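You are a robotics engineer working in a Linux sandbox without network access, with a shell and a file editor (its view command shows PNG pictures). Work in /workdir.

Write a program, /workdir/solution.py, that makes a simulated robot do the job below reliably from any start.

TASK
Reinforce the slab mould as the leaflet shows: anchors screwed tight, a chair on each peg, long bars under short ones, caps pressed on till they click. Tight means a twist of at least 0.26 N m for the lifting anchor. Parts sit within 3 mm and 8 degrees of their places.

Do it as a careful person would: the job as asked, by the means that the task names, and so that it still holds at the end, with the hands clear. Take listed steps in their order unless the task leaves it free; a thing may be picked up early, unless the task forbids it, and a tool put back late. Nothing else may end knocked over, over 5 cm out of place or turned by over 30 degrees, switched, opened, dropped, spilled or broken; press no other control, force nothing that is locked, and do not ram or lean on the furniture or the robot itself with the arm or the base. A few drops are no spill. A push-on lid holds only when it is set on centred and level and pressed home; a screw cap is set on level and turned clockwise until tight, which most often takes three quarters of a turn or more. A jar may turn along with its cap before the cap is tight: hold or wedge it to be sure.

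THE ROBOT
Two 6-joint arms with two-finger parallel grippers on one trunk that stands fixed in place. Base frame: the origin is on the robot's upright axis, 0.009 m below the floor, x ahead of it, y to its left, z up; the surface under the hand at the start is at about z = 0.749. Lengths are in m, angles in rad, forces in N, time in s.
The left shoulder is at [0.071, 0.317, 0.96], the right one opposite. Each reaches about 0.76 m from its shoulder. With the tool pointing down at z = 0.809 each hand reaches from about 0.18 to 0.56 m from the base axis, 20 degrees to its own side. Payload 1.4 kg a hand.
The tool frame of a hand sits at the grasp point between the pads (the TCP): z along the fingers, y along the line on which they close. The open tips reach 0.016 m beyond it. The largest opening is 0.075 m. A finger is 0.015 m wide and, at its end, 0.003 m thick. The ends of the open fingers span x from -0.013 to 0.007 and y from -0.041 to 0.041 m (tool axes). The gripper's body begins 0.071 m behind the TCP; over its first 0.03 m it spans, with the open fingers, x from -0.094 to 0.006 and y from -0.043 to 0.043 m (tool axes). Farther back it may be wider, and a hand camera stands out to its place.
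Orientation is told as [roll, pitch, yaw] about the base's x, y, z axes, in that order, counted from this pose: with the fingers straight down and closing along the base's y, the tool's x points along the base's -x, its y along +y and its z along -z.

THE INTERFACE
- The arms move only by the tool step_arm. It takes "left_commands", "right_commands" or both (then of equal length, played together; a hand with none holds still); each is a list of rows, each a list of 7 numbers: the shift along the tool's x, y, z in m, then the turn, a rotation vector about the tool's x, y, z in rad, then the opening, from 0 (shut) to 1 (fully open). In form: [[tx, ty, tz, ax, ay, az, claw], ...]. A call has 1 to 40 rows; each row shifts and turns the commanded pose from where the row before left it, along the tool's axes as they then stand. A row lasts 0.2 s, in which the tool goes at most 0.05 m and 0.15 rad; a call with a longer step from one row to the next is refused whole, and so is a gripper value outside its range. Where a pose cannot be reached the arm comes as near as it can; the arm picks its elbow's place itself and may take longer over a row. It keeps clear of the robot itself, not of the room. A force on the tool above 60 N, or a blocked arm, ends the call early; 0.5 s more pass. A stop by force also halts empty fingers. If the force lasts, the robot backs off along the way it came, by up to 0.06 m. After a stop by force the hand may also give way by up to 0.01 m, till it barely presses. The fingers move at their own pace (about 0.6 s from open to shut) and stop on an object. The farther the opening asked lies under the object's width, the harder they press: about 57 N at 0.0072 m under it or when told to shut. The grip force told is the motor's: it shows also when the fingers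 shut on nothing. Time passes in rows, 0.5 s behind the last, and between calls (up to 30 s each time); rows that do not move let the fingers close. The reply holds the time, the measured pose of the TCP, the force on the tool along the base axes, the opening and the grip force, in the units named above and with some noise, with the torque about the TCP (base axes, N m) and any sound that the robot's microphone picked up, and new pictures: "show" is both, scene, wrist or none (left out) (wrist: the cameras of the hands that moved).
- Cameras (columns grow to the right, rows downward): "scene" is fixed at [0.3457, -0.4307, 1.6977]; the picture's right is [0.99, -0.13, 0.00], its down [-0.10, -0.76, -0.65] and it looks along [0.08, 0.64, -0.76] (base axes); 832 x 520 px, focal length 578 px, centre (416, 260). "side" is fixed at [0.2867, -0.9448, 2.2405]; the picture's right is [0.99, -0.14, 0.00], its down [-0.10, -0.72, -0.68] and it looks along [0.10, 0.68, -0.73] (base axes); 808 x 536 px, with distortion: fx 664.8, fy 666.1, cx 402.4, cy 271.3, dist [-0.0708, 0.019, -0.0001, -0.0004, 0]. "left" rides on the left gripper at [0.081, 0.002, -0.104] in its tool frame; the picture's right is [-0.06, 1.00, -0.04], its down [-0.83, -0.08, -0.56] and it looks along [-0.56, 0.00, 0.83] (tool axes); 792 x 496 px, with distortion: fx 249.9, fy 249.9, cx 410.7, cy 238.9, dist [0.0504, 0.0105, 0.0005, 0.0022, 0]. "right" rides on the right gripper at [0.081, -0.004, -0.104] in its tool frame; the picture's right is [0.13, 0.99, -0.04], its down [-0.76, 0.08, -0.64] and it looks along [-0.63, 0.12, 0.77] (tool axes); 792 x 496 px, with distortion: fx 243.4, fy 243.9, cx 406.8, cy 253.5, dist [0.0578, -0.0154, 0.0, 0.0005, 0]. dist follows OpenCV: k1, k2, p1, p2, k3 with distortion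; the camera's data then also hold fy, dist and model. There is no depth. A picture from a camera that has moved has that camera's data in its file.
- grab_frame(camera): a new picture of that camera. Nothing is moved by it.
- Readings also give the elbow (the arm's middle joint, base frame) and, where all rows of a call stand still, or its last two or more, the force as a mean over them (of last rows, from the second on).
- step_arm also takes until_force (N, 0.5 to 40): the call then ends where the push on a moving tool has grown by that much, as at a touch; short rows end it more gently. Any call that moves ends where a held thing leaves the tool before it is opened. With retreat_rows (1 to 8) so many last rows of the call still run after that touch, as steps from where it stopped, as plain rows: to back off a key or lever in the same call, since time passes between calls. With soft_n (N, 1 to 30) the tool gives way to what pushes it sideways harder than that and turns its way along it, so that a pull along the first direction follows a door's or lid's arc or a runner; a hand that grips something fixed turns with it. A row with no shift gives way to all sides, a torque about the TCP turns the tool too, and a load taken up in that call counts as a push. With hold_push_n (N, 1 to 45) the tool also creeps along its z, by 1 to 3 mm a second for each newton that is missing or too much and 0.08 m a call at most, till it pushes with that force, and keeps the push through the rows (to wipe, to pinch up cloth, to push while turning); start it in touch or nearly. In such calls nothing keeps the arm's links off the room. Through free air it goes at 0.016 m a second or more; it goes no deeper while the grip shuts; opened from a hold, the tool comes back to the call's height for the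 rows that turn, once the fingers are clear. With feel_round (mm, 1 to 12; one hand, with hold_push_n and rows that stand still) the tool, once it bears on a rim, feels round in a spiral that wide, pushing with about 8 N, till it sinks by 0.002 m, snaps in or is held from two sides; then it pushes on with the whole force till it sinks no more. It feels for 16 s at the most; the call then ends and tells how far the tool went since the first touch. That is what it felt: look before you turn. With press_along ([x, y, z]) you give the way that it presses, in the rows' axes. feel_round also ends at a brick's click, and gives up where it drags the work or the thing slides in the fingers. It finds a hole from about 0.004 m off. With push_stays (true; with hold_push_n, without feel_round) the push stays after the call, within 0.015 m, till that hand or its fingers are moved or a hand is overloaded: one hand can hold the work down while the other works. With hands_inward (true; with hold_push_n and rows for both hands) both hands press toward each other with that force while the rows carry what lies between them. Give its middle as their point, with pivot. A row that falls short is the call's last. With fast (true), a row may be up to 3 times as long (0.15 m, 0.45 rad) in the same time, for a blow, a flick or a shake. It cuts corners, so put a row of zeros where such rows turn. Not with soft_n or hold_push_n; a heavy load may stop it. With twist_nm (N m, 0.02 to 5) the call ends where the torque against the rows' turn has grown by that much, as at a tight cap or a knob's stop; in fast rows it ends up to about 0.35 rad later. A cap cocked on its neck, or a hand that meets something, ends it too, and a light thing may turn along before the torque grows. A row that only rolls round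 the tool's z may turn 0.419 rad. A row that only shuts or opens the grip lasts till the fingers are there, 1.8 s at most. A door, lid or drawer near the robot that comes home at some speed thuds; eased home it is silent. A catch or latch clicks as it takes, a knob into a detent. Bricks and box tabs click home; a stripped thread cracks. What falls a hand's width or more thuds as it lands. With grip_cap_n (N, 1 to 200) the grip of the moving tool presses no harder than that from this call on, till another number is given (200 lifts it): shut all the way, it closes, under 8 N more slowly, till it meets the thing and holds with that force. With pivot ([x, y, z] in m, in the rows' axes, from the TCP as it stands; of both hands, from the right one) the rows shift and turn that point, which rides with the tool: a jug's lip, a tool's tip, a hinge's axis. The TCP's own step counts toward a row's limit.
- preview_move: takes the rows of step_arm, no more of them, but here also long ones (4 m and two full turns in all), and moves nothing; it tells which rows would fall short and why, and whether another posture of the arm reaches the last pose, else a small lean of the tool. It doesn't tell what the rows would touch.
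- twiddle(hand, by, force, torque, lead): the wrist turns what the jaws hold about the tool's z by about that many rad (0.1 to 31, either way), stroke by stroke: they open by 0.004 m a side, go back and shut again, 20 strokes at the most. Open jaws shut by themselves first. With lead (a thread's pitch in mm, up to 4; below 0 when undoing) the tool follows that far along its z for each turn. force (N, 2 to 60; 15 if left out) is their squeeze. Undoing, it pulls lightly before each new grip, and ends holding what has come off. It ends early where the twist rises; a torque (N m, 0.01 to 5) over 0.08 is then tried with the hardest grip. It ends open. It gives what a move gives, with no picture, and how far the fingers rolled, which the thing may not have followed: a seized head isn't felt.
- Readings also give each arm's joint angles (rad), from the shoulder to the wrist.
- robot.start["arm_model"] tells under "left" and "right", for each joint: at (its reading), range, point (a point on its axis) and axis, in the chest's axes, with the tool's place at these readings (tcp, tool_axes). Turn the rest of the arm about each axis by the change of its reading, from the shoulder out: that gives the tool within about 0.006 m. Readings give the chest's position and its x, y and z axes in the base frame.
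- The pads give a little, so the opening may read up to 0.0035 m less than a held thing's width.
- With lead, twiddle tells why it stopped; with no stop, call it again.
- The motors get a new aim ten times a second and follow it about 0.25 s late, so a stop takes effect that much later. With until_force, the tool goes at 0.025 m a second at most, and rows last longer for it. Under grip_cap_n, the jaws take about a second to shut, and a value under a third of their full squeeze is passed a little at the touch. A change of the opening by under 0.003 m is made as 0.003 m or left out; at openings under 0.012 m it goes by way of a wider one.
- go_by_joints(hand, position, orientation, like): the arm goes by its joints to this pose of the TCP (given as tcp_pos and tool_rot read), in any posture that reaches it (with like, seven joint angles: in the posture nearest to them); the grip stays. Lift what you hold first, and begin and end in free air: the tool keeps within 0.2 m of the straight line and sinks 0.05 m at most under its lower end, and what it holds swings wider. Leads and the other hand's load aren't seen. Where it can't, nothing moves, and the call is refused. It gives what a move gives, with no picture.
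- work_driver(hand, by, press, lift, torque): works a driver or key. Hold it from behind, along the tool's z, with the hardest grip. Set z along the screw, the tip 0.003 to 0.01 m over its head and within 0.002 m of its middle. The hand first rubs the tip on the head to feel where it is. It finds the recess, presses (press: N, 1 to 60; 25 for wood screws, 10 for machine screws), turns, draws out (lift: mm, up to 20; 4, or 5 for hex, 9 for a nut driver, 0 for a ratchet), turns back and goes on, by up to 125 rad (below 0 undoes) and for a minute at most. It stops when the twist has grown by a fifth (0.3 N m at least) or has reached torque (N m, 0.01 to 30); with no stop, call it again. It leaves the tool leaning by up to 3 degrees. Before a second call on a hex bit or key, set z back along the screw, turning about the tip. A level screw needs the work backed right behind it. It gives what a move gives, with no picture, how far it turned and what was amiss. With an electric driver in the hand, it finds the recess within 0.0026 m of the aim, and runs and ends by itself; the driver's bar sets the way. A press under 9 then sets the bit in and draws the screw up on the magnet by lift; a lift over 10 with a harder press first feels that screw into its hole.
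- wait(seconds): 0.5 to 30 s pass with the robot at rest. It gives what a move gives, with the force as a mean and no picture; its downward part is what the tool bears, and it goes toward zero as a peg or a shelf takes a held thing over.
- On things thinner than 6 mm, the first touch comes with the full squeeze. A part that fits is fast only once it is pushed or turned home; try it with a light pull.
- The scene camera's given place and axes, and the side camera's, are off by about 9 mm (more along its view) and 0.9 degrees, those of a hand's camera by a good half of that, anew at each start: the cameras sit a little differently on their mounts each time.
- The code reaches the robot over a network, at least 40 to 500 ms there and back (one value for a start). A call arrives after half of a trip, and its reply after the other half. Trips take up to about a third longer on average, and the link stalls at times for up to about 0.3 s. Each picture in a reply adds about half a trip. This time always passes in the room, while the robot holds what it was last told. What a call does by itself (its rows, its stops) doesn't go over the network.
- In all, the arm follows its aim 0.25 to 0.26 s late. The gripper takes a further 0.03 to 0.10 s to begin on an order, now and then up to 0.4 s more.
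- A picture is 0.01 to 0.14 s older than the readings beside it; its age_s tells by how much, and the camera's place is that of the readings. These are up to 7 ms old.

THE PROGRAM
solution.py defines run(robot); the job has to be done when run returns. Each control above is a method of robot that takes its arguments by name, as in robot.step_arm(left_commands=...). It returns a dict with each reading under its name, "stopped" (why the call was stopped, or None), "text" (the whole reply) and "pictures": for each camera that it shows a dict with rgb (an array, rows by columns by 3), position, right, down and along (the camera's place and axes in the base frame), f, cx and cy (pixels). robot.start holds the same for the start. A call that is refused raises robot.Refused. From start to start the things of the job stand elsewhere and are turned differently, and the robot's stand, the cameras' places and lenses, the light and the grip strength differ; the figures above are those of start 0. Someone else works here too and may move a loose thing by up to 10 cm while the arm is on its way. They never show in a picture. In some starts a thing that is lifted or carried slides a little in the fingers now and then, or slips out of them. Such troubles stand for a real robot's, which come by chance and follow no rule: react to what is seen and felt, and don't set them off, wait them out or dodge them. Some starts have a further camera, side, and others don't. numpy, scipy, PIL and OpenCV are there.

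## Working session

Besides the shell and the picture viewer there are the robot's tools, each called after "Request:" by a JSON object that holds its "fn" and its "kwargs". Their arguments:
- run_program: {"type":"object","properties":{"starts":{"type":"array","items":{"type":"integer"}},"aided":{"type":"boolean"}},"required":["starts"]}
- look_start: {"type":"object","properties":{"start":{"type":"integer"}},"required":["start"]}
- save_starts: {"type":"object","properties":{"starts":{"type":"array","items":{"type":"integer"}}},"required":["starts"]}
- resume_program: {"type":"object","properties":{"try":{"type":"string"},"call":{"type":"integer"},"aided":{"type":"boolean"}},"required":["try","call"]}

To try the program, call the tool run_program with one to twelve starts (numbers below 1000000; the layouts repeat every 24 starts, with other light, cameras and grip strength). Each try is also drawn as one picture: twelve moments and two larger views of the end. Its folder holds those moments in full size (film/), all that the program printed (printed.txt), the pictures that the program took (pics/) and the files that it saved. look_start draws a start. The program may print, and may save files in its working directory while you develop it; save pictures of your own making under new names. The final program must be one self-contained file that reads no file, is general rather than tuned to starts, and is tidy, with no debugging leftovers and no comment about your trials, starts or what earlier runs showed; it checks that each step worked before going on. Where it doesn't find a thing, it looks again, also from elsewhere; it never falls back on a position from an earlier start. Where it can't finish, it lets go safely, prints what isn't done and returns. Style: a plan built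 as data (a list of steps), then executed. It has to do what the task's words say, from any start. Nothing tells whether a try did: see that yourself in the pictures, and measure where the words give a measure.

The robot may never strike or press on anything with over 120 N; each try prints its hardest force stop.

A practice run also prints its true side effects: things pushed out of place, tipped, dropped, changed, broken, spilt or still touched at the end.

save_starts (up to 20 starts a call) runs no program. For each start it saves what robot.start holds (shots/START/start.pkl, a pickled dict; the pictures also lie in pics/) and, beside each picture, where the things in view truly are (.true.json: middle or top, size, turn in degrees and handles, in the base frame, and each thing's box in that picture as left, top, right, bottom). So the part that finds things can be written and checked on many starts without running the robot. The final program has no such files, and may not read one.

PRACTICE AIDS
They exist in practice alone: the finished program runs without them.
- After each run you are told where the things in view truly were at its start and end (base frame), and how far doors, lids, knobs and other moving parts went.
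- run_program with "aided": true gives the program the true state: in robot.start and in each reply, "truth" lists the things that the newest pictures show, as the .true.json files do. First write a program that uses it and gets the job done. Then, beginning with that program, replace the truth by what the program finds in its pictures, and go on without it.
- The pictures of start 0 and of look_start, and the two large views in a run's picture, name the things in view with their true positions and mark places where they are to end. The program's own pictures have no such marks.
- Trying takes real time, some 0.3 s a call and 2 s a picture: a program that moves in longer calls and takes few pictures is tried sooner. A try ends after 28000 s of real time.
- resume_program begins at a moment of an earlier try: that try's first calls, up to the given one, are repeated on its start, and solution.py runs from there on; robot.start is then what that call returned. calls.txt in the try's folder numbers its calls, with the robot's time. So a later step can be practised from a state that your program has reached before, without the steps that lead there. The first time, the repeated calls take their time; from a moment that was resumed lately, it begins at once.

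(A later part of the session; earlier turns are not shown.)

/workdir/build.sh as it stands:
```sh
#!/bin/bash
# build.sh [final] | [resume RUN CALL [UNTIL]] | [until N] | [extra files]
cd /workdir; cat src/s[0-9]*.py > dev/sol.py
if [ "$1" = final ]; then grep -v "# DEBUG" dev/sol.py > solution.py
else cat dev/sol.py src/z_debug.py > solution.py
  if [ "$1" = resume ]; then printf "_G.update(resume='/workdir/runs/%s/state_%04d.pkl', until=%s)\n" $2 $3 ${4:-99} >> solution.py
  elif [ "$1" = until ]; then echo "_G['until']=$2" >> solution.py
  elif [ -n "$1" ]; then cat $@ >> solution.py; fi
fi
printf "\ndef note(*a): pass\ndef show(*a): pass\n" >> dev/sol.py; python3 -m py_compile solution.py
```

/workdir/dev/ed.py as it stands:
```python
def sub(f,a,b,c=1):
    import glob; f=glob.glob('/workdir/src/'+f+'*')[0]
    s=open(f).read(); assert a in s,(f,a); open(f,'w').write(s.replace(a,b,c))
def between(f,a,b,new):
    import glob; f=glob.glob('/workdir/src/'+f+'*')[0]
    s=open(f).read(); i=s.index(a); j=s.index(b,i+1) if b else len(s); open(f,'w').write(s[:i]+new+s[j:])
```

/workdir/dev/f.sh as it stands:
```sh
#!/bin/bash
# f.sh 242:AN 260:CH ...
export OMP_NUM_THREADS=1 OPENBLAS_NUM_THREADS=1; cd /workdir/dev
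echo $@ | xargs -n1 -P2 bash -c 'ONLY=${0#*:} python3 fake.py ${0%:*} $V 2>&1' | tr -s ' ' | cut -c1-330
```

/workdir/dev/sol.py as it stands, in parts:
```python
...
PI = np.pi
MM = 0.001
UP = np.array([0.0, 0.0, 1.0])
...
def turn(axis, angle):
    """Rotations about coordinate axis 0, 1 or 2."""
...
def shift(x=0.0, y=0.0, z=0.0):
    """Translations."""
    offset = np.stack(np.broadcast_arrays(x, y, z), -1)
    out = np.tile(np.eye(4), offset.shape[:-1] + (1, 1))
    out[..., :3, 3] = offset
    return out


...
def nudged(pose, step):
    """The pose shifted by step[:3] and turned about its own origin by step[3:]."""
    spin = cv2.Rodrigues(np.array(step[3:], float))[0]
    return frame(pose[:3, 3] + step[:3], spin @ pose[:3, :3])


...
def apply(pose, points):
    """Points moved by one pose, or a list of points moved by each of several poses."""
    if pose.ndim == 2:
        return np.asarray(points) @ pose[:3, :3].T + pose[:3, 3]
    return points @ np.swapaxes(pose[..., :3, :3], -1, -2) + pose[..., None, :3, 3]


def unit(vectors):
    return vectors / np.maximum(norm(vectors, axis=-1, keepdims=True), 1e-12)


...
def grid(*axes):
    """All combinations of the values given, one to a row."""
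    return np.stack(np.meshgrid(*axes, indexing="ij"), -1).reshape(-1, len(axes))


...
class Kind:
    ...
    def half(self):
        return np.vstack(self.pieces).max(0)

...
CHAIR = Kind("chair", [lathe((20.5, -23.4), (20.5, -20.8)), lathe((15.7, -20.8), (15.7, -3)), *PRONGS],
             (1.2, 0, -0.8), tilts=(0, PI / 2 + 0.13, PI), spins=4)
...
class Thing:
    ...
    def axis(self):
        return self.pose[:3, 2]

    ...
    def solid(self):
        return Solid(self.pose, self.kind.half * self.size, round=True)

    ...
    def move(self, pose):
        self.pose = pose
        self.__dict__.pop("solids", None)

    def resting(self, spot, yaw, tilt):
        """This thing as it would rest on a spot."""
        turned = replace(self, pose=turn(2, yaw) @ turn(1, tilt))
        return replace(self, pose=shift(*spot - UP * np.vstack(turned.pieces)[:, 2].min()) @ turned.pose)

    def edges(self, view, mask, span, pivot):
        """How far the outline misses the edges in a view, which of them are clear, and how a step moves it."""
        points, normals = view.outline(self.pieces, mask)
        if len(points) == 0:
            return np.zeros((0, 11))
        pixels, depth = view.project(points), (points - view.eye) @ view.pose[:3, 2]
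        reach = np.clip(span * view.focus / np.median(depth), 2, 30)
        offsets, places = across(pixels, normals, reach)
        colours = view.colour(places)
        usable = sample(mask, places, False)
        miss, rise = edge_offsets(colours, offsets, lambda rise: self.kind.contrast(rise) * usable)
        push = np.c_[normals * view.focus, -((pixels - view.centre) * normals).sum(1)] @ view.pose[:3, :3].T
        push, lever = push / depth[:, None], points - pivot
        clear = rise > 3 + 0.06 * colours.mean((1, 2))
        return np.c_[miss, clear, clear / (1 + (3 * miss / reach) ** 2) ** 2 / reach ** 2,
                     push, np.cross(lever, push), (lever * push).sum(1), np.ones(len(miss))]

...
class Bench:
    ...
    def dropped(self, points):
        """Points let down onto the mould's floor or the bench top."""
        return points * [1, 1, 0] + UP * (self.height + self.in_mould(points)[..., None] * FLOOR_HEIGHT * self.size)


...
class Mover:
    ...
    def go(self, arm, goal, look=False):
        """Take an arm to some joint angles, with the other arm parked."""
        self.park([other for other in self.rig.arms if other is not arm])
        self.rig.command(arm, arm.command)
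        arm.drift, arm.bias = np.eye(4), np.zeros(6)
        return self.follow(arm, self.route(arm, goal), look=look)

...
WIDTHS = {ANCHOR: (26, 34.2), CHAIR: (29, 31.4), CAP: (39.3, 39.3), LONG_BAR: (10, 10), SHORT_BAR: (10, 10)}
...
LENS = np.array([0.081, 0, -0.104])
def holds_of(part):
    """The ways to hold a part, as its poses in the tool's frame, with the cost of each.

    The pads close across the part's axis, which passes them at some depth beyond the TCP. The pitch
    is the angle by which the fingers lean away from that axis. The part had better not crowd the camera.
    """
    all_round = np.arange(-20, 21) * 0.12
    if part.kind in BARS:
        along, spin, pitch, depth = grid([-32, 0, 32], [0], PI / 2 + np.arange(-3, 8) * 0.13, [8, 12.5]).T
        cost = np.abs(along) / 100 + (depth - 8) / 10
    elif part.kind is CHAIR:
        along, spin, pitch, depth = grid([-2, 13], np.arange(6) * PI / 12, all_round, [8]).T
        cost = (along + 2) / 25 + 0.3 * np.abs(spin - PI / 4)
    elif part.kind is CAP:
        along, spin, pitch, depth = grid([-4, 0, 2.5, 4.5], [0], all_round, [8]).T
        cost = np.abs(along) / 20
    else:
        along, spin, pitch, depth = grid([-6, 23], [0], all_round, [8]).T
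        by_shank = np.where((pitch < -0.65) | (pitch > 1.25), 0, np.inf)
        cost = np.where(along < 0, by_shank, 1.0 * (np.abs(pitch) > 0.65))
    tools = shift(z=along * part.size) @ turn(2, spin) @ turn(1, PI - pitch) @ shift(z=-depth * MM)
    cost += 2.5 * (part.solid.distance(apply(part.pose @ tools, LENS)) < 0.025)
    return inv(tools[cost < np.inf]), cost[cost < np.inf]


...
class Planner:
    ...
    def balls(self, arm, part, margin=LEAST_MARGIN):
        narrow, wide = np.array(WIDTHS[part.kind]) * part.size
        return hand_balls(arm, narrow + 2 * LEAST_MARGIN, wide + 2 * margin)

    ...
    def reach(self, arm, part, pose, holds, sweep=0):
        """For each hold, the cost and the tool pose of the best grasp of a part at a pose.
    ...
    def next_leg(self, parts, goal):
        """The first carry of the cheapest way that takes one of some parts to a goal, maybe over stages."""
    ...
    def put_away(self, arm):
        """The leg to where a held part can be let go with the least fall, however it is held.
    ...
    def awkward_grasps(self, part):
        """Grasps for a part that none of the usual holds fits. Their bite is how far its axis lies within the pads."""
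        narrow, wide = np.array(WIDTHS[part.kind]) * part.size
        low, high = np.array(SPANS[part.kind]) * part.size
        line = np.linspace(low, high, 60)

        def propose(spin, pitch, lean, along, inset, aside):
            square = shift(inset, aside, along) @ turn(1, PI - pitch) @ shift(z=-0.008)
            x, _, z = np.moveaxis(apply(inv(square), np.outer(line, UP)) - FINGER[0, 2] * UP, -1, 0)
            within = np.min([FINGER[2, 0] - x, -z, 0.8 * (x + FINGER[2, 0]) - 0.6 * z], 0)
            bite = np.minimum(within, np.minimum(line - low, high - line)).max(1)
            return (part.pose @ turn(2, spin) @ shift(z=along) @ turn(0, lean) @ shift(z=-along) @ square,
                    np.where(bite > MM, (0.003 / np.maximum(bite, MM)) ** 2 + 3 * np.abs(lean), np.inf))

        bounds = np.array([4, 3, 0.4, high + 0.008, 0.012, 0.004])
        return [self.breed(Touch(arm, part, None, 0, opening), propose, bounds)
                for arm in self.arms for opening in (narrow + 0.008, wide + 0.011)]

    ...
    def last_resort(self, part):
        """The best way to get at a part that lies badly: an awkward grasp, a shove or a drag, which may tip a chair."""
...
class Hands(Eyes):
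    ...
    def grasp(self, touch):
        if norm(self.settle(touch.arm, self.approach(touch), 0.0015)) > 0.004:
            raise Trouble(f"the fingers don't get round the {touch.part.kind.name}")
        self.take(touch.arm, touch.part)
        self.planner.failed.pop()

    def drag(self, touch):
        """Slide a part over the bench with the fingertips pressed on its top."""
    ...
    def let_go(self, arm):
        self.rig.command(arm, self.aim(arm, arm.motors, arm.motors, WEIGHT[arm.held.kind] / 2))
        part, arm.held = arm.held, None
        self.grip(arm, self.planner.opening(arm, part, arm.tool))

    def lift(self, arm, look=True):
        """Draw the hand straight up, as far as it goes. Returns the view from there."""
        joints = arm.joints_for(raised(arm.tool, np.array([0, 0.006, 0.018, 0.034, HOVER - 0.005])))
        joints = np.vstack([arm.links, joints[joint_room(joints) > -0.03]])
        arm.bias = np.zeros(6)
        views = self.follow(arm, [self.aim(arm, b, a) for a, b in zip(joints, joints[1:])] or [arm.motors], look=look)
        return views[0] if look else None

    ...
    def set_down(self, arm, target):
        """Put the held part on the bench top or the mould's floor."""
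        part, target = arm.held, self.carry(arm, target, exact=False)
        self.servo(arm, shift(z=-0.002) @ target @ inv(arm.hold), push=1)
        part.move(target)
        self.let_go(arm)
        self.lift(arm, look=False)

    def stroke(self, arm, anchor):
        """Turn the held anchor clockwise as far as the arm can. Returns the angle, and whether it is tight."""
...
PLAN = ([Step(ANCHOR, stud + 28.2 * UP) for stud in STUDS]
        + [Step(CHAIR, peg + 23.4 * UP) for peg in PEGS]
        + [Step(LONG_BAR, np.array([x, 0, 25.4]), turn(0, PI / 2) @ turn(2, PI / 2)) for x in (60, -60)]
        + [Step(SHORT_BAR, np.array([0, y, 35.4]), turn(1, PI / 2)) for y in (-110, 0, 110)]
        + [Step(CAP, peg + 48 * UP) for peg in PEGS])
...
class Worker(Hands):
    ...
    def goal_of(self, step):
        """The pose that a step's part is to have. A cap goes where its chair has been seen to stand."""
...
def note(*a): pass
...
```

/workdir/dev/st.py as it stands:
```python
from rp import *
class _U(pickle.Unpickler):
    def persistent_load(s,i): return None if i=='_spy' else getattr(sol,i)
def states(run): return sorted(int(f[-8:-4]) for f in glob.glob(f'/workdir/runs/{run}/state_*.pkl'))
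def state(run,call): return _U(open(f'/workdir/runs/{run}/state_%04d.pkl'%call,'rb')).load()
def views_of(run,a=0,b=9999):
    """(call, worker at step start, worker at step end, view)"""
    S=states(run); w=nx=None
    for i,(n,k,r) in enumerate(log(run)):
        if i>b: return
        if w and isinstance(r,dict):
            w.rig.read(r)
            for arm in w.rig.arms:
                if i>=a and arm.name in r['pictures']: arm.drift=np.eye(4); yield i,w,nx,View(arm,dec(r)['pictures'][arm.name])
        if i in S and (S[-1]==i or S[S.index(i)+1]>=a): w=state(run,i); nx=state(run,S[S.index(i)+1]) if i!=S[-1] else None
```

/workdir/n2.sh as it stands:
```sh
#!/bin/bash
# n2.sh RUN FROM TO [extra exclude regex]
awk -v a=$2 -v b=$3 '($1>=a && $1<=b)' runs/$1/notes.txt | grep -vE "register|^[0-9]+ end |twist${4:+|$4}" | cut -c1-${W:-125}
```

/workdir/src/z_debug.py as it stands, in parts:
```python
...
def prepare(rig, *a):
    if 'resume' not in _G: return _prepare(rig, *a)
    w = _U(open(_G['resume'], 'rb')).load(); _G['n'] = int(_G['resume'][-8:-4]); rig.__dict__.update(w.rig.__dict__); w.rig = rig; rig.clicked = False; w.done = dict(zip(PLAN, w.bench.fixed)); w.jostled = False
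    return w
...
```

View /workdir/v/a.png

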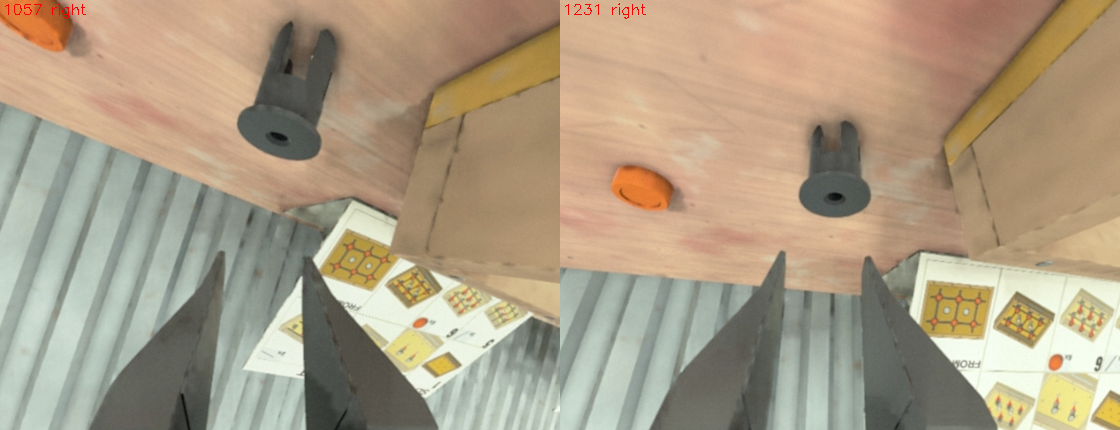

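```bash
cd /workdir/dev; python3 - <<'E'
from ed import *
sub('s8a','apply(part.pose @ tools, LENS))','apply(part.pose @ tools, LENS[None])[:, 0])')
sub('s8b','''        narrow, wide = np.array(WIDTHS[part.kind]) * part.size
        note("take"''','''        narrow, wide = WIDTHS[part.kind][0] * part.size, 2 * part.solid.half[0]
        note("take"''')
sub('s8a','''for arm in self.arms for opening in (narrow + 0.008, wide + 0.011)]''','''for arm in self.arms for opening in openings]''')
sub('s8a','''        bounds = np.array([4, 3, 0.4, high + 0.008, 0.012, 0.004])
''','''        bounds = np.array([4, 3, 0.4, high + 0.008, 0.012, 0.004])
        openings = [narrow + 0.008, wide + 0.011] + [wide + 0.022] * int(part.kind is CHAIR and part.axis[2] < 0.5)
''')
E
cd ..; ./build.sh; cd dev; cat > t72.py <<'E'
from st import *
w=state('040_start378',553); b=w.bench; P=w.planner; P.origins=[]
ch=[p for p in b.loose if p.kind is CHAIR]; print([c.middle for c in ch]); c=ch[0]; goal=w.goal_of(PLAN[7])
for xy,yaw,tilt in [((.47,-.276),-1.57,1.7),((.542,-.111),-.1,1.61),((.357,-.13),.65,1.61),((.389,-.273),1.3,1.61),((.4,-.2),0,PI),((.4,-.2),3,1.7)]:
    c.move(c.resting(b.dropped(np.r_[xy,0]),yaw,tilt).pose); t=time.time(); leg=P.next_leg([c],goal)
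    h,own=holds_of(c)
    print(xy,yaw,'%.2f'%leg.cost,leg.grasp.arm.name,'%.2f'%leg.grasp.cost,leg.target[:3,2:].T.ravel(),[P.reach(a,c,c.pose,h)[0].min() for a in w.rig.arms],'%.0fs'%(time.time()-t))
E
python3 t72.py
```

```text
[array([ 0.7204, -0.0182,  0.7551])]
(0.47, -0.276) -1.57 inf left inf [-0.      0.      1.      0.4472  0.228   0.7812] [np.float64(inf), np.float64(0.06148999200010682)] 9s
(0.542, -0.111) -0.1 inf left inf [-0.      0.      1.      0.4472  0.228   0.7812] [np.float64(1.002926604207386), np.float64(0.2612144048281029)] 8s
(0.357, -0.13) 0.65 inf left inf [-0.      0.      1.      0.4472  0.228   0.7812] [np.float64(0.25763485318701357), np.float64(0.12696661833843123)] 8s
(0.389, -0.273) 1.3 4.26 left 0.76 [0.     0.     1.     0.3704 0.4971 0.7614] [np.float64(0.6898173983765201), np.float64(0.06274968752604046)] 5s
(0.4, -0.2) 0 inf left inf [-0.      0.      1.      0.4472  0.228   0.7812] [np.float64(0.4886996272109583), np.float64(0.4886996272109583)] 9s
(0.4, -0.2) 3 inf left inf [-0.      0.      1.      0.4472  0.228   0.7812] [np.float64(0.5276290505902711), np.float64(0.37140549083625307)] 10s
```

```bash
cd /workdir/dev; cat > t73.py <<'E'
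from st import *
w=state('040_start378',553); b=w.bench; P=w.planner; P.origins=[]; P.failed=[]
c=[p for p in b.loose if p.kind is CHAIR][0]; b.parts=b.fixed+[c]; h,own=holds_of(c); arm=w.rig.arms[1]
pitch=grid([-2, 13], np.arange(6) * PI / 12, np.arange(-20, 21) * 0.12, [8])[:,2]
for r in (.25,.35,.45,.55,.62):
  for tilt,yaws in ((0,[0]),(PI,[0]),(1.7,np.arange(8)*PI/4)):
    out=[]
    for yaw in yaws:
        c.move(c.resting(b.dropped(np.r_[.07+r,-.3,0]),yaw,tilt).pose); cost=P.reach(arm,c,c.pose,h)[0]; f=pitch[cost<np.inf]
        out.append(' '.join('%.1f..%.1f'%(g.min(),g.max()) for g in (f[f<0],f[f>=0]) if len(g)))
    print(r,tilt,' | '.join(out))
E
python3 t73.py
```

```text
0.25 0 -0.8..-0.1 0.0..1.0
0.25 3.141592653589793 -2.4..-2.3 2.4..2.4
0.25 1.7 1.0..2.4 | -2.3..-2.0 1.0..2.4 | -2.4..-1.0 1.0..2.4 | -2.4..-1.0 1.1..1.7 | -2.4..-1.0 | -2.4..-1.0 1.1..1.6 | -2.4..-1.0 1.0..2.4 | -2.3..-1.9 1.0..2.4
0.35 0 -0.8..-0.1 0.0..1.0
0.35 3.141592653589793 -2.4..-2.3 2.4..2.4
0.35 1.7 1.3..2.4 | 1.1..2.4 | -2.4..-1.0 1.0..2.4 | -2.3..-1.0 1.1..1.6 | -2.2..-1.0 | -2.3..-1.0 | -2.4..-1.0 1.0..2.4 | -2.4..-2.3 1.1..2.4
0.45 0 -0.8..-0.1 0.0..1.0
0.45 3.141592653589793 -2.4..-2.3 2.4..2.4
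0.45 1.7 1.7..2.4 | 1.3..2.4 | -2.4..-1.0 1.0..2.4 | -2.0..-1.0 | -1.8..-1.0 | -2.0..-1.0 | -2.4..-1.0 1.0..2.4 | 1.3..2.4
0.55 0 -0.8..-0.1 0.4..1.0
0.55 3.141592653589793 -2.4..-2.3 2.4..2.4
0.55 1.7 2.0..2.4 | 1.8..2.4 | -2.2..-1.0 1.1..2.4 | -1.6..-1.0 | -1.4..-1.0 | -1.6..-1.0 | -2.2..-1.0 1.1..2.4 | 1.8..2.4
0.62 0 0.6..1.0
0.62 3.141592653589793 -2.4..-2.3
0.62 1.7 2.3..2.4 | 2.3..2.4 |  | -1.2..-1.0 | -1.1..-1.0 | -1.2..-1.0 |  | 2.3..2.4
```

```bash
cd /workdir/dev; python3 - <<'E'
from ed import *
sub('s5','''    def edges(self, view''','''    def settled(self):
        """The pose that it rocks into, about its lowest point, when it is let go."""
        points, tilt = np.vstack(self.pieces), np.arctan2(norm(self.axis[:2]), self.axis[2])
        rock = min((rest - tilt for rest in self.kind.tilts), key=abs) * unit(np.cross(UP, self.axis))
        lowest = points[points[:, 2].argmin()]
        return nudged(shift(*lowest), np.r_[0, 0, 0, rock]) @ shift(*-lowest) @ self.pose

    def edges(self, view''')
sub('s8b','''        part.move(target)
        self.let_go(arm)
        self.lift(arm, look=False)
''','''        part.move(target)
        self.let_go(arm)
        part.move(part.settled())
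        self.lift(arm, look=False)
''')
sub('s8a','''        """Grasps for a part that none of the usual holds fits. Their bite is how far its axis lies within the pads."""
''','''        """Grasps for a part that none of the usual holds fits. Their bite is how far its axis lies within the pads.

        A fallen chair is best taken from near its top, so that it can be stood up.
        """
''')
sub('s8a','''        line = np.linspace(low, high, 60)
''','''        line, fallen = np.linspace(low, high, 60), int(part.kind is CHAIR and part.axis[2] < 0.5)
''')
sub('s8a','''            return (part.pose @ turn(2, spin) @ shift(z=along) @ turn(0, lean) @ shift(z=-along) @ square,
                    np.where(bite > MM, (0.003 / np.maximum(bite, MM)) ** 2 + 3 * np.abs(lean), np.inf))
''','''            cost = (0.003 / np.maximum(bite, MM)) ** 2 + 3 * np.abs(lean) + fallen * np.abs(np.abs(pitch) - 1)
            return (part.pose @ turn(2, spin) @ shift(z=along) @ turn(0, lean) @ shift(z=-along) @ square,
                    np.where(bite > MM, cost, np.inf))
''')
sub('s8a','[wide + 0.022] * int(part.kind is CHAIR and part.axis[2] < 0.5)','[wide + 0.022] * fallen')
E
cd ..; ./build.sh; cd dev; cat > t74.py <<'E'
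from st import *
w=state('040_start378',553); b=w.bench; P=w.planner; P.origins=[]
c=[p for p in b.loose if p.kind is CHAIR][0]; goal=w.goal_of(PLAN[7])
for xy,yaw,tilt in [((.47,-.276),-1.57,1.7),((.542,-.111),-.1,1.7),((.357,-.13),.65,1.7),((.644,-.117),0,PI),((.4,-.2),3,1.7)]:
    c.move(c.resting(b.dropped(np.r_[xy,0]),yaw,tilt).pose); t=time.time(); print(xy,yaw,tilt,end=': ')
    for k in range(6):
        T=P.last_resort(c); a=T.arm; a.held=c; a.hold=inv(T.tool)@c.pose; leg=P.put_away(a); a.held=None
        c.move(leg.target); z=c.axis[2]; c.move(c.settled()); print('%s %.1f p%.2f %.1f z%.2f>%.2f fall %.1f|'%('drag' if T.drag.any() else '',T.cost,np.arccos(-a.hold[2,2]),leg.cost,z,c.axis[2],1e3*(np.vstack(c.pieces)[:,2].min()-b.dropped(c.middle)[2])),end='')
        if c.axis[2]>.9: break
    print('%.0fs'%(time.time()-t))
E
python3 t74.py
```

```text
(0.47, -0.276) -1.57 1.7:  0.5 p1.01 1.5 z0.98>1.00 fall 0.1|9s
(0.542, -0.111) -0.1 1.7:  1.1 p1.78 2.7 z-0.04>-0.13 fall 0.1| 0.5 p1.01 1.5 z0.98>1.00 fall 0.5|19s
(0.357, -0.13) 0.65 1.7:  0.8 p1.49 4.1 z0.24>-0.13 fall 4.2| 0.5 p1.01 3.7 z0.24>-0.13 fall 1.2| 0.5 p1.04 1.5 z0.98>1.00 fall 0.0|30s
(0.644, -0.117) 0 3.141592653589793:  2.0 p2.38 3.5 z-1.00>-1.00 fall 0.1| 2.0 p2.34 3.4 z-0.66>-0.13 fall -1.8| 0.6 p1.02 1.7 z0.92>1.00 fall 2.0|23s
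(0.4, -0.2) 3 1.7:  0.5 p1.00 2.1 z0.98>1.00 fall 3.1|9s
```

```bash
cd /workdir; sed -i 's/w.jostled = False/w.jostled = False; w.planner.origins = []/' src/z_debug.py; ./build.sh; time dev/f.sh 244:LOSH 251:LOSH 258:LOSH 246:LOSH 2>&1 | tail; grep -E "TROUBLE|drag|ODD|PUSH|ASIDE|leant|CRASH|SHOVE|AWAY" runs/040_start36*/notes.txt | cut -c14-120; grep "SITS.*bar" runs/040_start368/notes.txt
```

```text
244 AN CH LO l5r3 l4r2 SH l4r1 l4r1 l5r2 CA | calls 186 looks 60 (0.0044, 'long bar seat settle servo') 19 s
251 AN CH LO l3 PUSH1.8l4l2 SH l1 l2 ODD1.6l3l1 CA | calls 158 looks 50 (0.0036, 'long bar grasp take grip') 27 s
246 AN CH LO l3 l3 SH l1 l1 l2 CA | calls 101 looks 36 (0.0035, 'long bar grasp settle servo') 5 s
258 AN CH LO l3 ODD2.0l3l2 SH l1 l2 ODD2.5l3l1 CA | calls 136 looks 44 (0.0034, 'long bar grasp settle servo') 17 s
t360/notes.txt:163 ODD 1.54 left [0.628 0.454 0.764] [0.206 1.3 0.507 0.943 0.119 0.421] [0 0 0]
t360/notes.txt:215 TROUBLE the anchor has slid in the fingers 
t360/notes.txt:320 TROUBLE the chair is not where it was 
t360/notes.txt:416 ODD 2.14 left [0.767 0.164 0.773] [-0.142 1.4 0.516 0.18 -0.203 0.054] [0 0 0]
t360/notes.txt:430 AWAY 1.45 [0.043 -0.024 0.999 0.178 0.715 0.774]
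t360/notes.txt:800 PUSH 7.46 left [0.628 0.294 0.756] [0.169 1.3 0.565 0.851 -0.582 -0.526] [0.022 -0.087 -
t360/notes.txt:822 drag [22.3 -87.2 -0.0] [20.9 -84.7 -0.3]
t361/notes.txt:157 ODD 0.64 left [0.583 0.171 0.758] [-0.245 1.2 0.794 0.903 -0.008 0.073] [0 0 0]
t361/notes.txt:168 TROUBLE the fingers don't get round the anchor 
t361/notes.txt:169 ODD 2.00 left [0.583 0.171 0.758] [-0.109 1.0 1.2 0.547 -0.416 0.014] [0 0 0]
t361/notes.txt:341 TROUBLE the chair is not where it was 
t361/notes.txt:819 PUSH 6.68 right [0.185 0.175 0.751] [1.2 1.0 1.1 0.831 0.268 -0.216] [0.003 0.025 0]
t361/notes.txt:835 drag [2.8 24.8 0.0] [5.6 26.9 1.1]
t361/notes.txt:845 PUSH 4.88 left [0.191 0.201 0.751] [-0.5 0.1 2.6 0.5 -0.3 1.1] [0.01 0.089 0]
t361/notes.txt:856 drag [10.1 89.4 0.0] [13.0 86.7 0.4]
t361/notes.txt:866 PUSH 1.84 left [0.202 0.28 0.751] [0.1 0.1 2.7 0.5 0.1 -1.5] [0.01 0.089 0]
t361/notes.txt:877 drag [10.1 89.4 0.0] [11.4 88.3 0.9]
t361/notes.txt:885 PUSH 0.97 left [0.212 0.36 0.751] [0.5 0.2 2.6 0.4 0.1 -1.0] [0.01 0.089 0]
t361/notes.txt:894 drag [10.1 89.4 0.0] [11.0 89.0 0.9]
t364/notes.txt:157 TROUBLE the right hand was stopped: it fell short 
t364/notes.txt:203 TROUBLE the anchor's thread has not caught 
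t364/notes.txt:490 TROUBLE the long bar is not where it was 
t364/notes.txt:663 TROUBLE the short bar is held so that it can't be put there 
t364/notes.txt:664 AWAY 15.43 [0.202 -0.627 -0.752 0.306 -0.306 0.834]
t364/notes.txt:666 TROUBLE the short bar has slid in the fingers 
t364/notes.txt:668 TROUBLE the short bar has slid in the fingers 
t364/notes.txt:669 AWAY 14.70 [0.749 0.214 -0.628 0.514 -0.083 0.842]
t364/notes.txt:671 TROUBLE the short bar has slid in the fingers 
t364/notes.txt:676 TROUBLE the short bar has slid in the fingers 
t364/notes.txt:677 AWAY 13.84 [-0.843 -0.2 0.499 0.514 -0.076 0.828]
t364/notes.txt:679 TROUBLE the short bar has slid in the fingers 
t365/notes.txt:614 TROUBLE the cap is not where it was 
t368/notes.txt:53 ODD 1.81 left [0.238 0.011 0.755] [-1.0 0.6 2.0 0.6 -0.2 2.0] [0 0 0]
t368/notes.txt:85 TROUBLE the anchor is not where it was 
t368/notes.txt:196 ODD 2.21 left [0.631 0.002 0.755] [-0.491 1.3 0.686 0.312 0.161 -0.352] [0 0 0]
t368/notes.txt:216 AWAY 2.04 [0.987 0.146 0.07 0.509 0.022 0.776]
534 SITS long bar [-0.8 0.1 -1.1 -0.5 -0.0 -4.4]
562 SITS long bar [-0.4 0.558 -0.174 0.651 -0 0.497]
620 SITS short bar [1.4 -0.2 -0.9 -0.0 3.0 1.5]
651 SITS short bar [0.2 0.4 -0.6 0.0 4.0 -0.1]
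677 SITS short bar [1.5 -0.2 -1.4 0.0 5.2 0.2]
real	0m36.904s
user	1m5.971s
sys	0m2.316s
```

```bash
cd /workdir; ./n2.sh 040_start364 196 250 'register' | cut -c1-150 | head -40; ./n2.sh 040_start364 154 160 'register' | cut -c1-250; grep -h " pull " runs/040*/notes.txt | cut -c1-60 | paste - - -
```

```text
196 servo 0.00 [-0.0 -1.4 -2.1 -3.1 -3.3 -2.6] [-0.2 -0.1 -0.8]
197 servo 0.00 [-0.5 -1.6 4.7 -4.5 1.1 -2.6] [-9.0 -2.6 -2.5]
198 servo 0.00 [0.9 -0.6 0.3 0.0 -3.9 -1.5] [2.7 -0.1 -0.8]
199 servo 0.00 [0.075 -0.847 -0.002 -0.977 -0.621 -1.5] [-2.4 -1.1 -2.6]
200 servo 0.50 [0.6 -0.7 3.3 -0.0 -3.4 -1.5] [2.2 0.4 2.2]
201 servo 3 [0.4 -0.7 4.0 -0.2 -2.7 -1.8] [1.8 0.8 1.2]
201 seat [0.6 -0.7 2.0]
202 stroke 20 1.99 [0.02 -0.05 0.07] [-6.2 -4.3 -1.9] [-2.5 1.8 -0.4] False
203 servo -7 [10.9 4.4 16.3 20.7 -51.4 -1.0] [3.5 1.0 -3.7]
203 pull [10.9 4.4 16.3] [3.5 1.0 -3.7]
203 TROUBLE the anchor's thread has not caught 
203 LEG right 3.04 False None [0.369 -0.402 0.777]
205 hold 36.10 0.95 164 [-0.1 -0.2 0.3 -0.4 -7.2 0.2]
206 servo 0.00 [-0.5 0.9 -0.0 -3.0 1.6 -1.5] [0.9 -0.1 -0.4]
207 servo 0.00 [1.2 0.7 -0.1 -4.0 -0.9 -0.7] [-0.1 0.8 -0.1]
208 servo 0.00 [0.9 -0.3 -0.5 -3.5 -0.1 -2.8] [0.7 0.8 -0.6]
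208 hold 36.10 0.95 165 [0.1 -0.0 -0.1 0.3 5.0 -0.1]
209 servo 1 [-0.4 0.4 1.6 3.4 6.1 3.9] [-1.9 0.0 4.4]
212 LEG right 1.86 True [0.369 -0.402 0.777] [0.563 -0.111 0.799]
214 sight anchor 0.87 179 [-3.2 3.1 -0.0 0.0 -0.0 -0.0]
215 servo 0.00 [-2.1 0.4 -1.9 4.5 1.8 -0.2] [-1.7 -0.7 2.2]
216 servo 0.00 [-0.0 0.4 -0.6 3.8 2.7 0.6] [-0.2 -1.3 1.1]
217 servo 0.00 [0.3 0.5 -0.1 3.3 1.5 2.3] [0 -0.8 0.4]
218 servo 0.00 [-0.1 0.4 -0.2 2.6 4.3 1.6] [-0.1 -1.1 0.9]
219 servo 0.00 [-0.2 0.1 -0.4 -0.8 -2.8 0.7] [-0.1 -0.3 2.2]
220 take 33.96
221 hold 36.10 0.86 169 [-0.4 0.5 0.2 -5.7 -8.2 3.9]
223 hold 36.10 0.94 168 [-0.3 0.3 0.5 -6.5 -8.6 4.5]
224 servo 0.00 [0.4 -2.1 -0.4 3.4 -1.0 -5.8] [3.5 1.3 -0.9]
225 servo 0.00 [1.1 -1.4 1.7 0.1 2.1 -1.0] [0 0 -1.2]
226 servo 0.00 [-0.1 -0.3 0.5 1.0 -1.7 1.6] [0.1 -0.3 -0.5]
226 hold 36.10 0.93 166 [0.0 -0.0 0.3 -1.0 -3.9 0.7]
227 servo 0.00 [1.2 1.2 1.2 4.2 -9.0 0.6] [-6.5 -1.8 -1.8]
228 servo 0.00 [-1.3 0.4 -0.6 0.3 2.9 0.7] [-2.0 -0.9 -1.8]
229 servo 0.00 [-1.0 -0.2 -0.4 -2.7 2.3 -1.1] [-7.7 -2.4 -2.9]
230 servo 0.00 [0.6 0.6 0.6 -0.3 -1.8 -0.5] [-2.6 -1.8 -2.2]
231 servo 0.00 [0.107 0.452 -0.639 -0.244 -1.3 -0.375] [3.3 1.3 -1.3]
232 servo 0.50 [-0.3 -0.1 1.3 -1.6 1.9 0.2] [2.8 0.5 2.3]
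233 servo 3 [-0.4 -0.2 1.4 -2.0 3.2 0.2] [-1.2 -1.0 7.0]
233 seat [-0.637 -0.285 -0.647]
155 TEXT step_arm right hand out of reach, approached as far as the arm can: row 18 (row 18: the arm would meet the robot's b
157 TROUBLE the right hand was stopped: it fell short 
157 LEG right 5.99 False [0.265 -0.229 0.763] [0.464 -0.638 0.777]
159 sight anchor 0.91 165 [0.45 0.044 0.003 -0 0 1.3]
160 servo 0.00 [-0.6 -0.7 -2.2 -0.9 6.6 -7.9] [0.3 0.4 1.7]
109 pull [0.288 0.646 0.764] [-1.8 0.3 -4.6]	230 pull [-0.701 0.546 0.537] [4.4 0.6 -8.6]	95 pull [0.703 0.828 0.981] [-1.6 1.0 -7.0]
244 pull [0.564 0.07 0.785] [-0.8 -0.6 -7.7]	93 pull [-0.1 0.6 1.8] [-6.0 -1.5 -8.5]	203 pull [10.9 4.4 16.3] [3.5 1.0 -3.7]
235 pull [0.9 0.3 2.9] [-0.4 0.1 -6.2]	91 pull [1.0 0.4 1.9] [1.4 -0.2 -7.4]	186 pull [0.528 0.526 1.3] [-5.5 -8.3 -10.5]
138 pull [-0.3 -0.4 2.4] [-1.2 -0.7 -5.1]	287 pull [0.9 0.9 2.1] [-3.0 -2.2 -6.6]	112 pull [-0.126 1.0 0.754] [-2.9 1.1 -6.3]
248 pull [0.604 0.791 0.85] [1.2 -1.3 -7.1]	114 pull [0.7 -0.4 1.7] [-9.8 4.2 -10.9]	242 pull [-1.4 0.0 2.1] [-3.0 -0.3 -6.7]
250 pull [0.619 0.558 1.1] [-10.0 4.6 -9.1]		
```

```bash
cd /workdir; ls runs/040_start368 | grep -v state_; cat runs/040_start368/printed.txt | head; grep -h "SITS.*bar" runs/039*/notes.txt runs/040*/notes.txt runs/037*/notes.txt | awk '{gsub(/\[/,"");a=($3=="long")?$6:$5; b=($3=="long")?$5:$6; printf "%.1f/%.1f/%.1f ",a,b,$7}' | fold -w 200; echo; for s in 360 361 364 365 378; do echo $s $(grep "SITS.*bar" runs/040_start$s/notes.txt | cut -d' ' -f3,5,6); done
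```

```text
calls.txt
film
film.png
log.pkl
notes.txt
pics
printed.txt
solution.py
tiles
1.9/-0.1/-2.1 -1.7/0.2/-1.8 -0.0/0.6/-1.3 0.4/0.9/-1.1 0.1/0.2/-1.4 -0.7/-0.3/-0.9 -1.1/0.3/-2.0 0.5/-0.2/-1.4 0.7/0.1/-0.8 -0.3/0.3/-0.9 -0.2/-0.5/-0.7 1.0/-0.1/-0.3 0.0/-0.4/-1.2 -0.8/0.0/-1.3 -0.4/
0.8/-1.0 -0.7/-0.1/-1.4 0.7/-0.1/-0.2 -1.4/-0.4/-0.5 -1.8/-0.3/-2.1 -1.2/-0.7/-1.4 1.4/0.9/-0.9 -1.8/0.5/-0.5 0.7/0.6/-0.5 -0.6/0.2/0.7 0.5/-0.6/-1.0 1.7/-0.6/-0.4 -0.6/-0.6/-1.3 1.3/-0.7/-1.8 -0.2/-0
.8/-0.6 1.1/0.3/-1.5 -1.7/-0.2/-1.0 1.7/-0.9/-1.9 0.5/0.0/-0.8 1.4/-0.8/-0.8 -1.5/-0.1/-1.6 0.6/0.5/-0.9 1.4/0.6/-0.8 1.0/0.2/-0.7 -0.6/-0.6/-1.0 -0.3/-0.7/-1.2 -0.3/-0.1/-0.8 -0.3/0.2/0.9 1.1/-0.7/-1
.4 0.2/-0.3/-0.7 0.9/0.6/-1.3 0.1/-0.8/-1.1 0.6/-0.4/-0.2 1.4/-0.2/-0.9 0.2/0.4/-0.6 1.5/-0.2/-1.4 -0.9/0.1/-1.3 0.2/0.2/-0.4 1.9/0.4/-0.7 -0.6/0.6/-0.7 -0.4/-0.5/-0.5 1.5/-0.6/-0.7 -0.3/0.5/-2.0 -1.5
/-0.6/-1.4 -0.3/0.3/-1.7 0.8/-0.6/-1.5 -0.2/-0.0/-1.5 0.3/-0.8/-0.2 0.9/0.3/-1.3 1.2/-0.5/-0.5 0.9/0.3/-1.1 1.3/0.6/0.3 -1.4/0.4/-0.1 -0.6/-0.2/-0.4 0.6/1.0/-2.0 0.1/-0.9/-1.3 1.2/-0.2/-1.3 0.0/1.2/-0
.9 -0.2/-0.1/-1.2 -0.1/0.7/-1.2 0.6/-0.1/-1.0 0.5/0.2/-1.1 -0.2/-0.0/-0.4 -0.3/0.5/-0.7 1.0/-0.6/-1.6 1.5/-0.1/-1.1 0.3/-0.5/-1.0 1.1/-0.4/-2.2 0.5/-0.5/-0.7 0.7/0.5/-1.9 0.9/0.4/-2.2 0.3/1.0/-0.8 0.6
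/0.5/-1.3 -0.1/-0.0/-1.0 0.1/-0.6/-1.5 -0.1/0.2/-1.2 -1.7/0.7/-0.8 0.2/0.2/-0.1 -0.7/-0.3/-1.6 0.4/-0.4/-1.3 0.8/-0.3/-1.2 0.6/-0.5/-0.1 0.5/-0.1/-1.1 -1.1/0.2/-1.0 1.4/-0.8/-1.0 -0.3/0.5/-1.2 -0.0/-1
.0/-1.4 0.8/-1.0/-0.8 0.5/0.6/-1.7 -0.5/0.1/-0.5 -0.9/0.4/-0.8 
360 long [-0.6 1.7 long [-0.6 -0.6 short [1.3 -0.7 short [-0.2 -0.8 short [1.1 0.3
361 long [-0.2 -1.7 long [-0.9 1.7 short [0.5 0.0 short [1.4 -0.8 short [-1.5 -0.1
364 long [0.5 0.6 long [0.6 1.4 short [1.0 0.2 short [-0.6 -0.6 short [-0.3 -0.7
365 long [-0.102 -0.348 long [0.2 -0.3 short [1.1 -0.7 short [0.2 -0.3 short [0.882 0.607
378 long [-0.6 1.5 long [0.5 -0.3 short [-1.5 -0.6 short [-0.3 0.3 short [0.8 -0.6
```

```bash
cd /workdir; cat src/s1_geometry.py | sed -n 1,40p; sed -n 55,206p src/s2_arms.py; grep -v "# DEBUG" dev/sol.py | awk 'length>120 {print FNR": "length": "$0}'
```

```text
"""Reinforce the slab mould: anchors, chairs, long bars, short bars, caps.

The hand cameras survey the bench and calibrate the arms. The job is then laid out as a list
of steps. Each step plans its grasps and regrasps, seats one part and checks the result.
Lengths are in metres, angles in radians, and poses are 4 x 4 matrices.
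"""
import itertools
from dataclasses import dataclass, field, replace
from functools import cached_property

import cv2
import numpy as np
from numpy.linalg import inv, norm
from scipy.linalg import block_diag
from scipy.spatial.transform import Rotation

PI = np.pi
MM = 0.001
UP = np.array([0.0, 0.0, 1.0])


class Trouble(Exception):
    """An action did not have the effect that it should have had."""


class Lost(Trouble):
    """A part is not where it was thought to be."""

    def __init__(self, part):
        super().__init__(f"the {part.kind.name} is not where it was")
        self.part = part


# A fit or a choice that is left with nothing to go by counts as a mishap too.
MISHAPS = (Trouble, ValueError, IndexError)


# ---------------------------------------------------------------------------- geometry

def turn(axis, angle):
    """The levers on which the hand's weight bends the second to the fifth joint."""
    _, lift, elbow, wrist, sway, _ = np.moveaxis(joints, -1, 0)
    pitch = lift + elbow + wrist - PI / 2
    hand = (WRIST_LINK + WRIST_TO_WEIGHT * np.cos(sway)) * np.cos(pitch)
    fore = hand + FOREARM * np.sin(lift + elbow - STRAIGHT)
    return np.stack([0 * lift, fore + UPPER_ARM * np.sin(lift), fore, hand,
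                     -WRIST_TO_WEIGHT * np.sin(sway) * np.sin(pitch), 0 * lift], -1)


def joint_room(joints):
    """How far the joints stay from their limits; negative where they can't be taken."""
    room = np.minimum(joints - JOINT_LOW, JOINT_HIGH - joints).min(-1)
    return np.nan_to_num(room, nan=-1.0)


def jacobian(joints, point):
    """How a frame that rides with the tool moves with each joint."""
    poses = forward(joints + np.eye(7, 6) * 1e-5) @ point
    return difference(poses[6], poses[:6]).T * 1e5


def camera_pose(picture):
    axes = np.stack([picture[key] for key in ("right", "down", "along")], 1)
    return frame(picture["position"], Rotation.from_matrix(axes).as_matrix())


class Arm:
    """One arm: its readings, its commanded pose and its calibration."""

    def __init__(self, name, reply):
        self.name = name
        self.base, self.drift = SHOULDERS[name], np.eye(4)
        self.offsets, self.skew, self.sag = np.zeros(6), np.eye(4), SAG
        self.links = self.bracket = None
        self.read(reply)
        self.command = self.motors
        self.opening = self.gap
        self.bias = np.zeros(6)
        self.balance = np.ones(3, np.float32)
        self.held = self.hold = self.lens = None
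        self.mount = self.bracket = inv(self.base @ forward(self.motors)) @ camera_pose(reply["pictures"][name])

    def read(self, reply):
        position, orientation, self.force, self.torque, self.gap = (
            np.array(reply[f"{self.name}_{key}"], float)[()]
            for key in ("tcp_pos", "tool_rot", "wrist_force", "wrist_torque", "finger_gap"))
        axes = Rotation.from_euler("xyz", orientation).as_matrix() * [-1, 1, -1]
        if self.bracket is not None and self.name in (reply.get("pictures") or ()):
            axes = (camera_pose(reply["pictures"][self.name]) @ inv(self.bracket))[:3, :3]
        self.angles = list(reply[f"{self.name}_joint angles"])
        self.motors = self.joints_as_read(frame(position, axes))
        last = self.motors if self.links is None else self.links
        self.links = np.clip(last, self.motors - BACKLASH, self.motors + BACKLASH)

    def joints_as_read(self, pose):
        """The pose is read more finely than the angles, but says little of a straight arm."""
        joints = inverse(inv(SHOULDERS[self.name]) @ pose)
        if joints[2] > 0.33:
            return joints
        swing, lift, _, elbow, pitch = self.angles[:5]
        return np.r_[joints[0], lift, elbow, pitch, joints[4:]]

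    @property
    def tool(self):
        return self.pose_at(self.links)

    def bent(self, joints):
        """The true joint angles at some readings.

        They differ by offsets, by sag, and by a skew of the whole arm, which a nearly straight elbow follows in part.
        """
        joints = joints + self.offsets + self.sag * levers(joints + self.offsets)
        tools, bend = forward(joints), joints[..., 2] - STRAIGHT
        places = polar(tools)
        step = polar(self.skew @ tools) - places
        step[..., 2] *= -np.sin(bend) / (np.sin(bend) ** 2 + SKEW_DAMPING)
        step /= np.maximum(np.abs(step).max(-1, keepdims=True) / GREATEST_SKEW, 1)
        return unfolded(places + step, bend + step[..., 2])

    def pose_at(self, joints):
        return self.drift @ self.base @ forward(self.bent(joints))

    def joints_for(self, poses, rounds=7):
        """The readings at which the tool is truly at some poses."""
        wanted = inverse(inv(self.drift @ self.base) @ poses)
        joints, fair = wanted - self.offsets, joint_room(wanted) > -0.25
        for _ in range(rounds):
            joints[fair] += wanted[fair] - self.bent(joints[fair])
            joints[..., 2] = np.maximum(joints[..., 2], JOINT_LOW[2])
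        return joints

    def rows_along(self, path, pace):
        """Rows that take the commanded pose through a list of joint angles."""
        rows, claw = [], float(np.clip(self.opening / FULL_GAP, 0, 1))
        for joints in path:
            probe = forward(np.linspace(self.command, joints, 9))
            steps = np.array([difference(a, b) for a, b in zip(probe, probe[1:])]) * 8
            count = max(norm(steps[:, :3], axis=1).max() / 0.042, norm(steps[:, 3:], axis=1).max() / 0.135)
            poses = forward(np.linspace(self.command, joints, int(count / pace) + 2))
            rows += [[*difference(np.eye(4), step).tolist(), claw] for step in inv(poses[:-1]) @ poses[1:]]
            self.command = np.array(joints, float)
        return rows


class Rig:
    """The link to the robot."""

    def __init__(self, robot):
        self.robot = robot
        self.arms = [Arm(name, robot.start) for name in SHOULDERS]
        self.clicked = False

    @property
    def carrier(self):
        return next((arm for arm in self.arms if arm.held), None)

    def read(self, reply):
        self.clicked |= any(line.startswith("heard") and "snap" in line for line in reply["text"].splitlines())
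        for arm in self.arms:
            arm.read(reply)

    def play(self, paths, pace=1.0, rest=0, look=False, **options):
        """Play a joint path for each arm given. Returns why it stopped early, and the views."""
        rows = {arm: arm.rows_along(path, pace) for arm, path in paths.items()}
        count = max(map(len, rows.values())) + rest + 2 * look
        for own in rows.values():
            own += [[0.0] * 6 + own[-1][6:]] * (count - len(own))
        for first in range(0, count, 40):
            commands = {f"{arm.name}_commands": own[first:first + 40] for arm, own in rows.items()}
            show = "wrist" if look and first + 40 >= count else "none"
            try:
                reply = self.robot.step_arm(**commands, show=show, **options)
                self.read(reply)
            except self.robot.Refused as refusal:
                reply = {"stopped": f"refused, {refusal}"}
            if reply["stopped"] or "commanded pose" in reply["text"] or "out of reach" in reply["text"]:
                for arm in self.arms:
                    self.command(arm, arm.motors)
                return reply["stopped"] or "it fell short", []
        return None, [View(arm, reply["pictures"][arm.name]) for arm in paths if look]

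    def command(self, arm, joints):
        """Give an arm its commanded pose anew, since the small errors of the rows add up."""
        arm.command, pose = joints, SHOULDERS[arm.name] @ forward(joints)
        orientation = Rotation.from_matrix(pose[:3, :3] * [-1, 1, -1]).as_euler("xyz")
        try:
            self.read(self.robot.go_by_joints(hand=arm.name, position=pose[:3, 3].tolist(),
                                              orientation=orientation.tolist(), like=arm.angles))
        except self.robot.Refused:
            pass


1377: 123:         return box(np.quantile(apply(inv(bench.ground), np.vstack([*corners, foot])), [0, 1], 0) + [-UP, UP], bench.ground)
1450: 122:         under = apply(poses, grid([radius + MM], [-0.015, 0.015], np.outer([-half, half], np.arange(4, 15) / 16).ravel()))
1492: 123:                 legs.append(Leg(Touch(self.arms[arm], thing, tools[arm, hold], cost[arm, hold]), stops[stop], total.min()))
1513: 128:         return cheapest(Leg(None, pose, cost + self.reach(arm, part, pose, arm.hold[None])[0].item()) for pose, cost in options)
1702: 121:         seen = replace(bench.mould, pose=view.tool).fitted([], spread, np.eye(3), np.geomspace(3 + loose, 1.5, 5), marks)
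1858: 125:         nudges = [NUDGE * [1, (-1) ** k, 1] + [ahead, 0, 0] for k, ahead in enumerate(np.arange(0, norm(touch.drag), 0.004))]
2125: 124:                 near = 1 if around is None else np.exp(-(norm((cells - around)[:, :2], axis=1) / (0.1 + 0.04 * count)) ** 2)
2224: 121:         """See whether the chairs and bars that nothing lies on have been knocked, and if so take their steps up anew."""
2251: 122:         strays = [part for part in self.bench.loose if part.kind is not kind and part.solid.distance(shaft).min() < 0.005]
```

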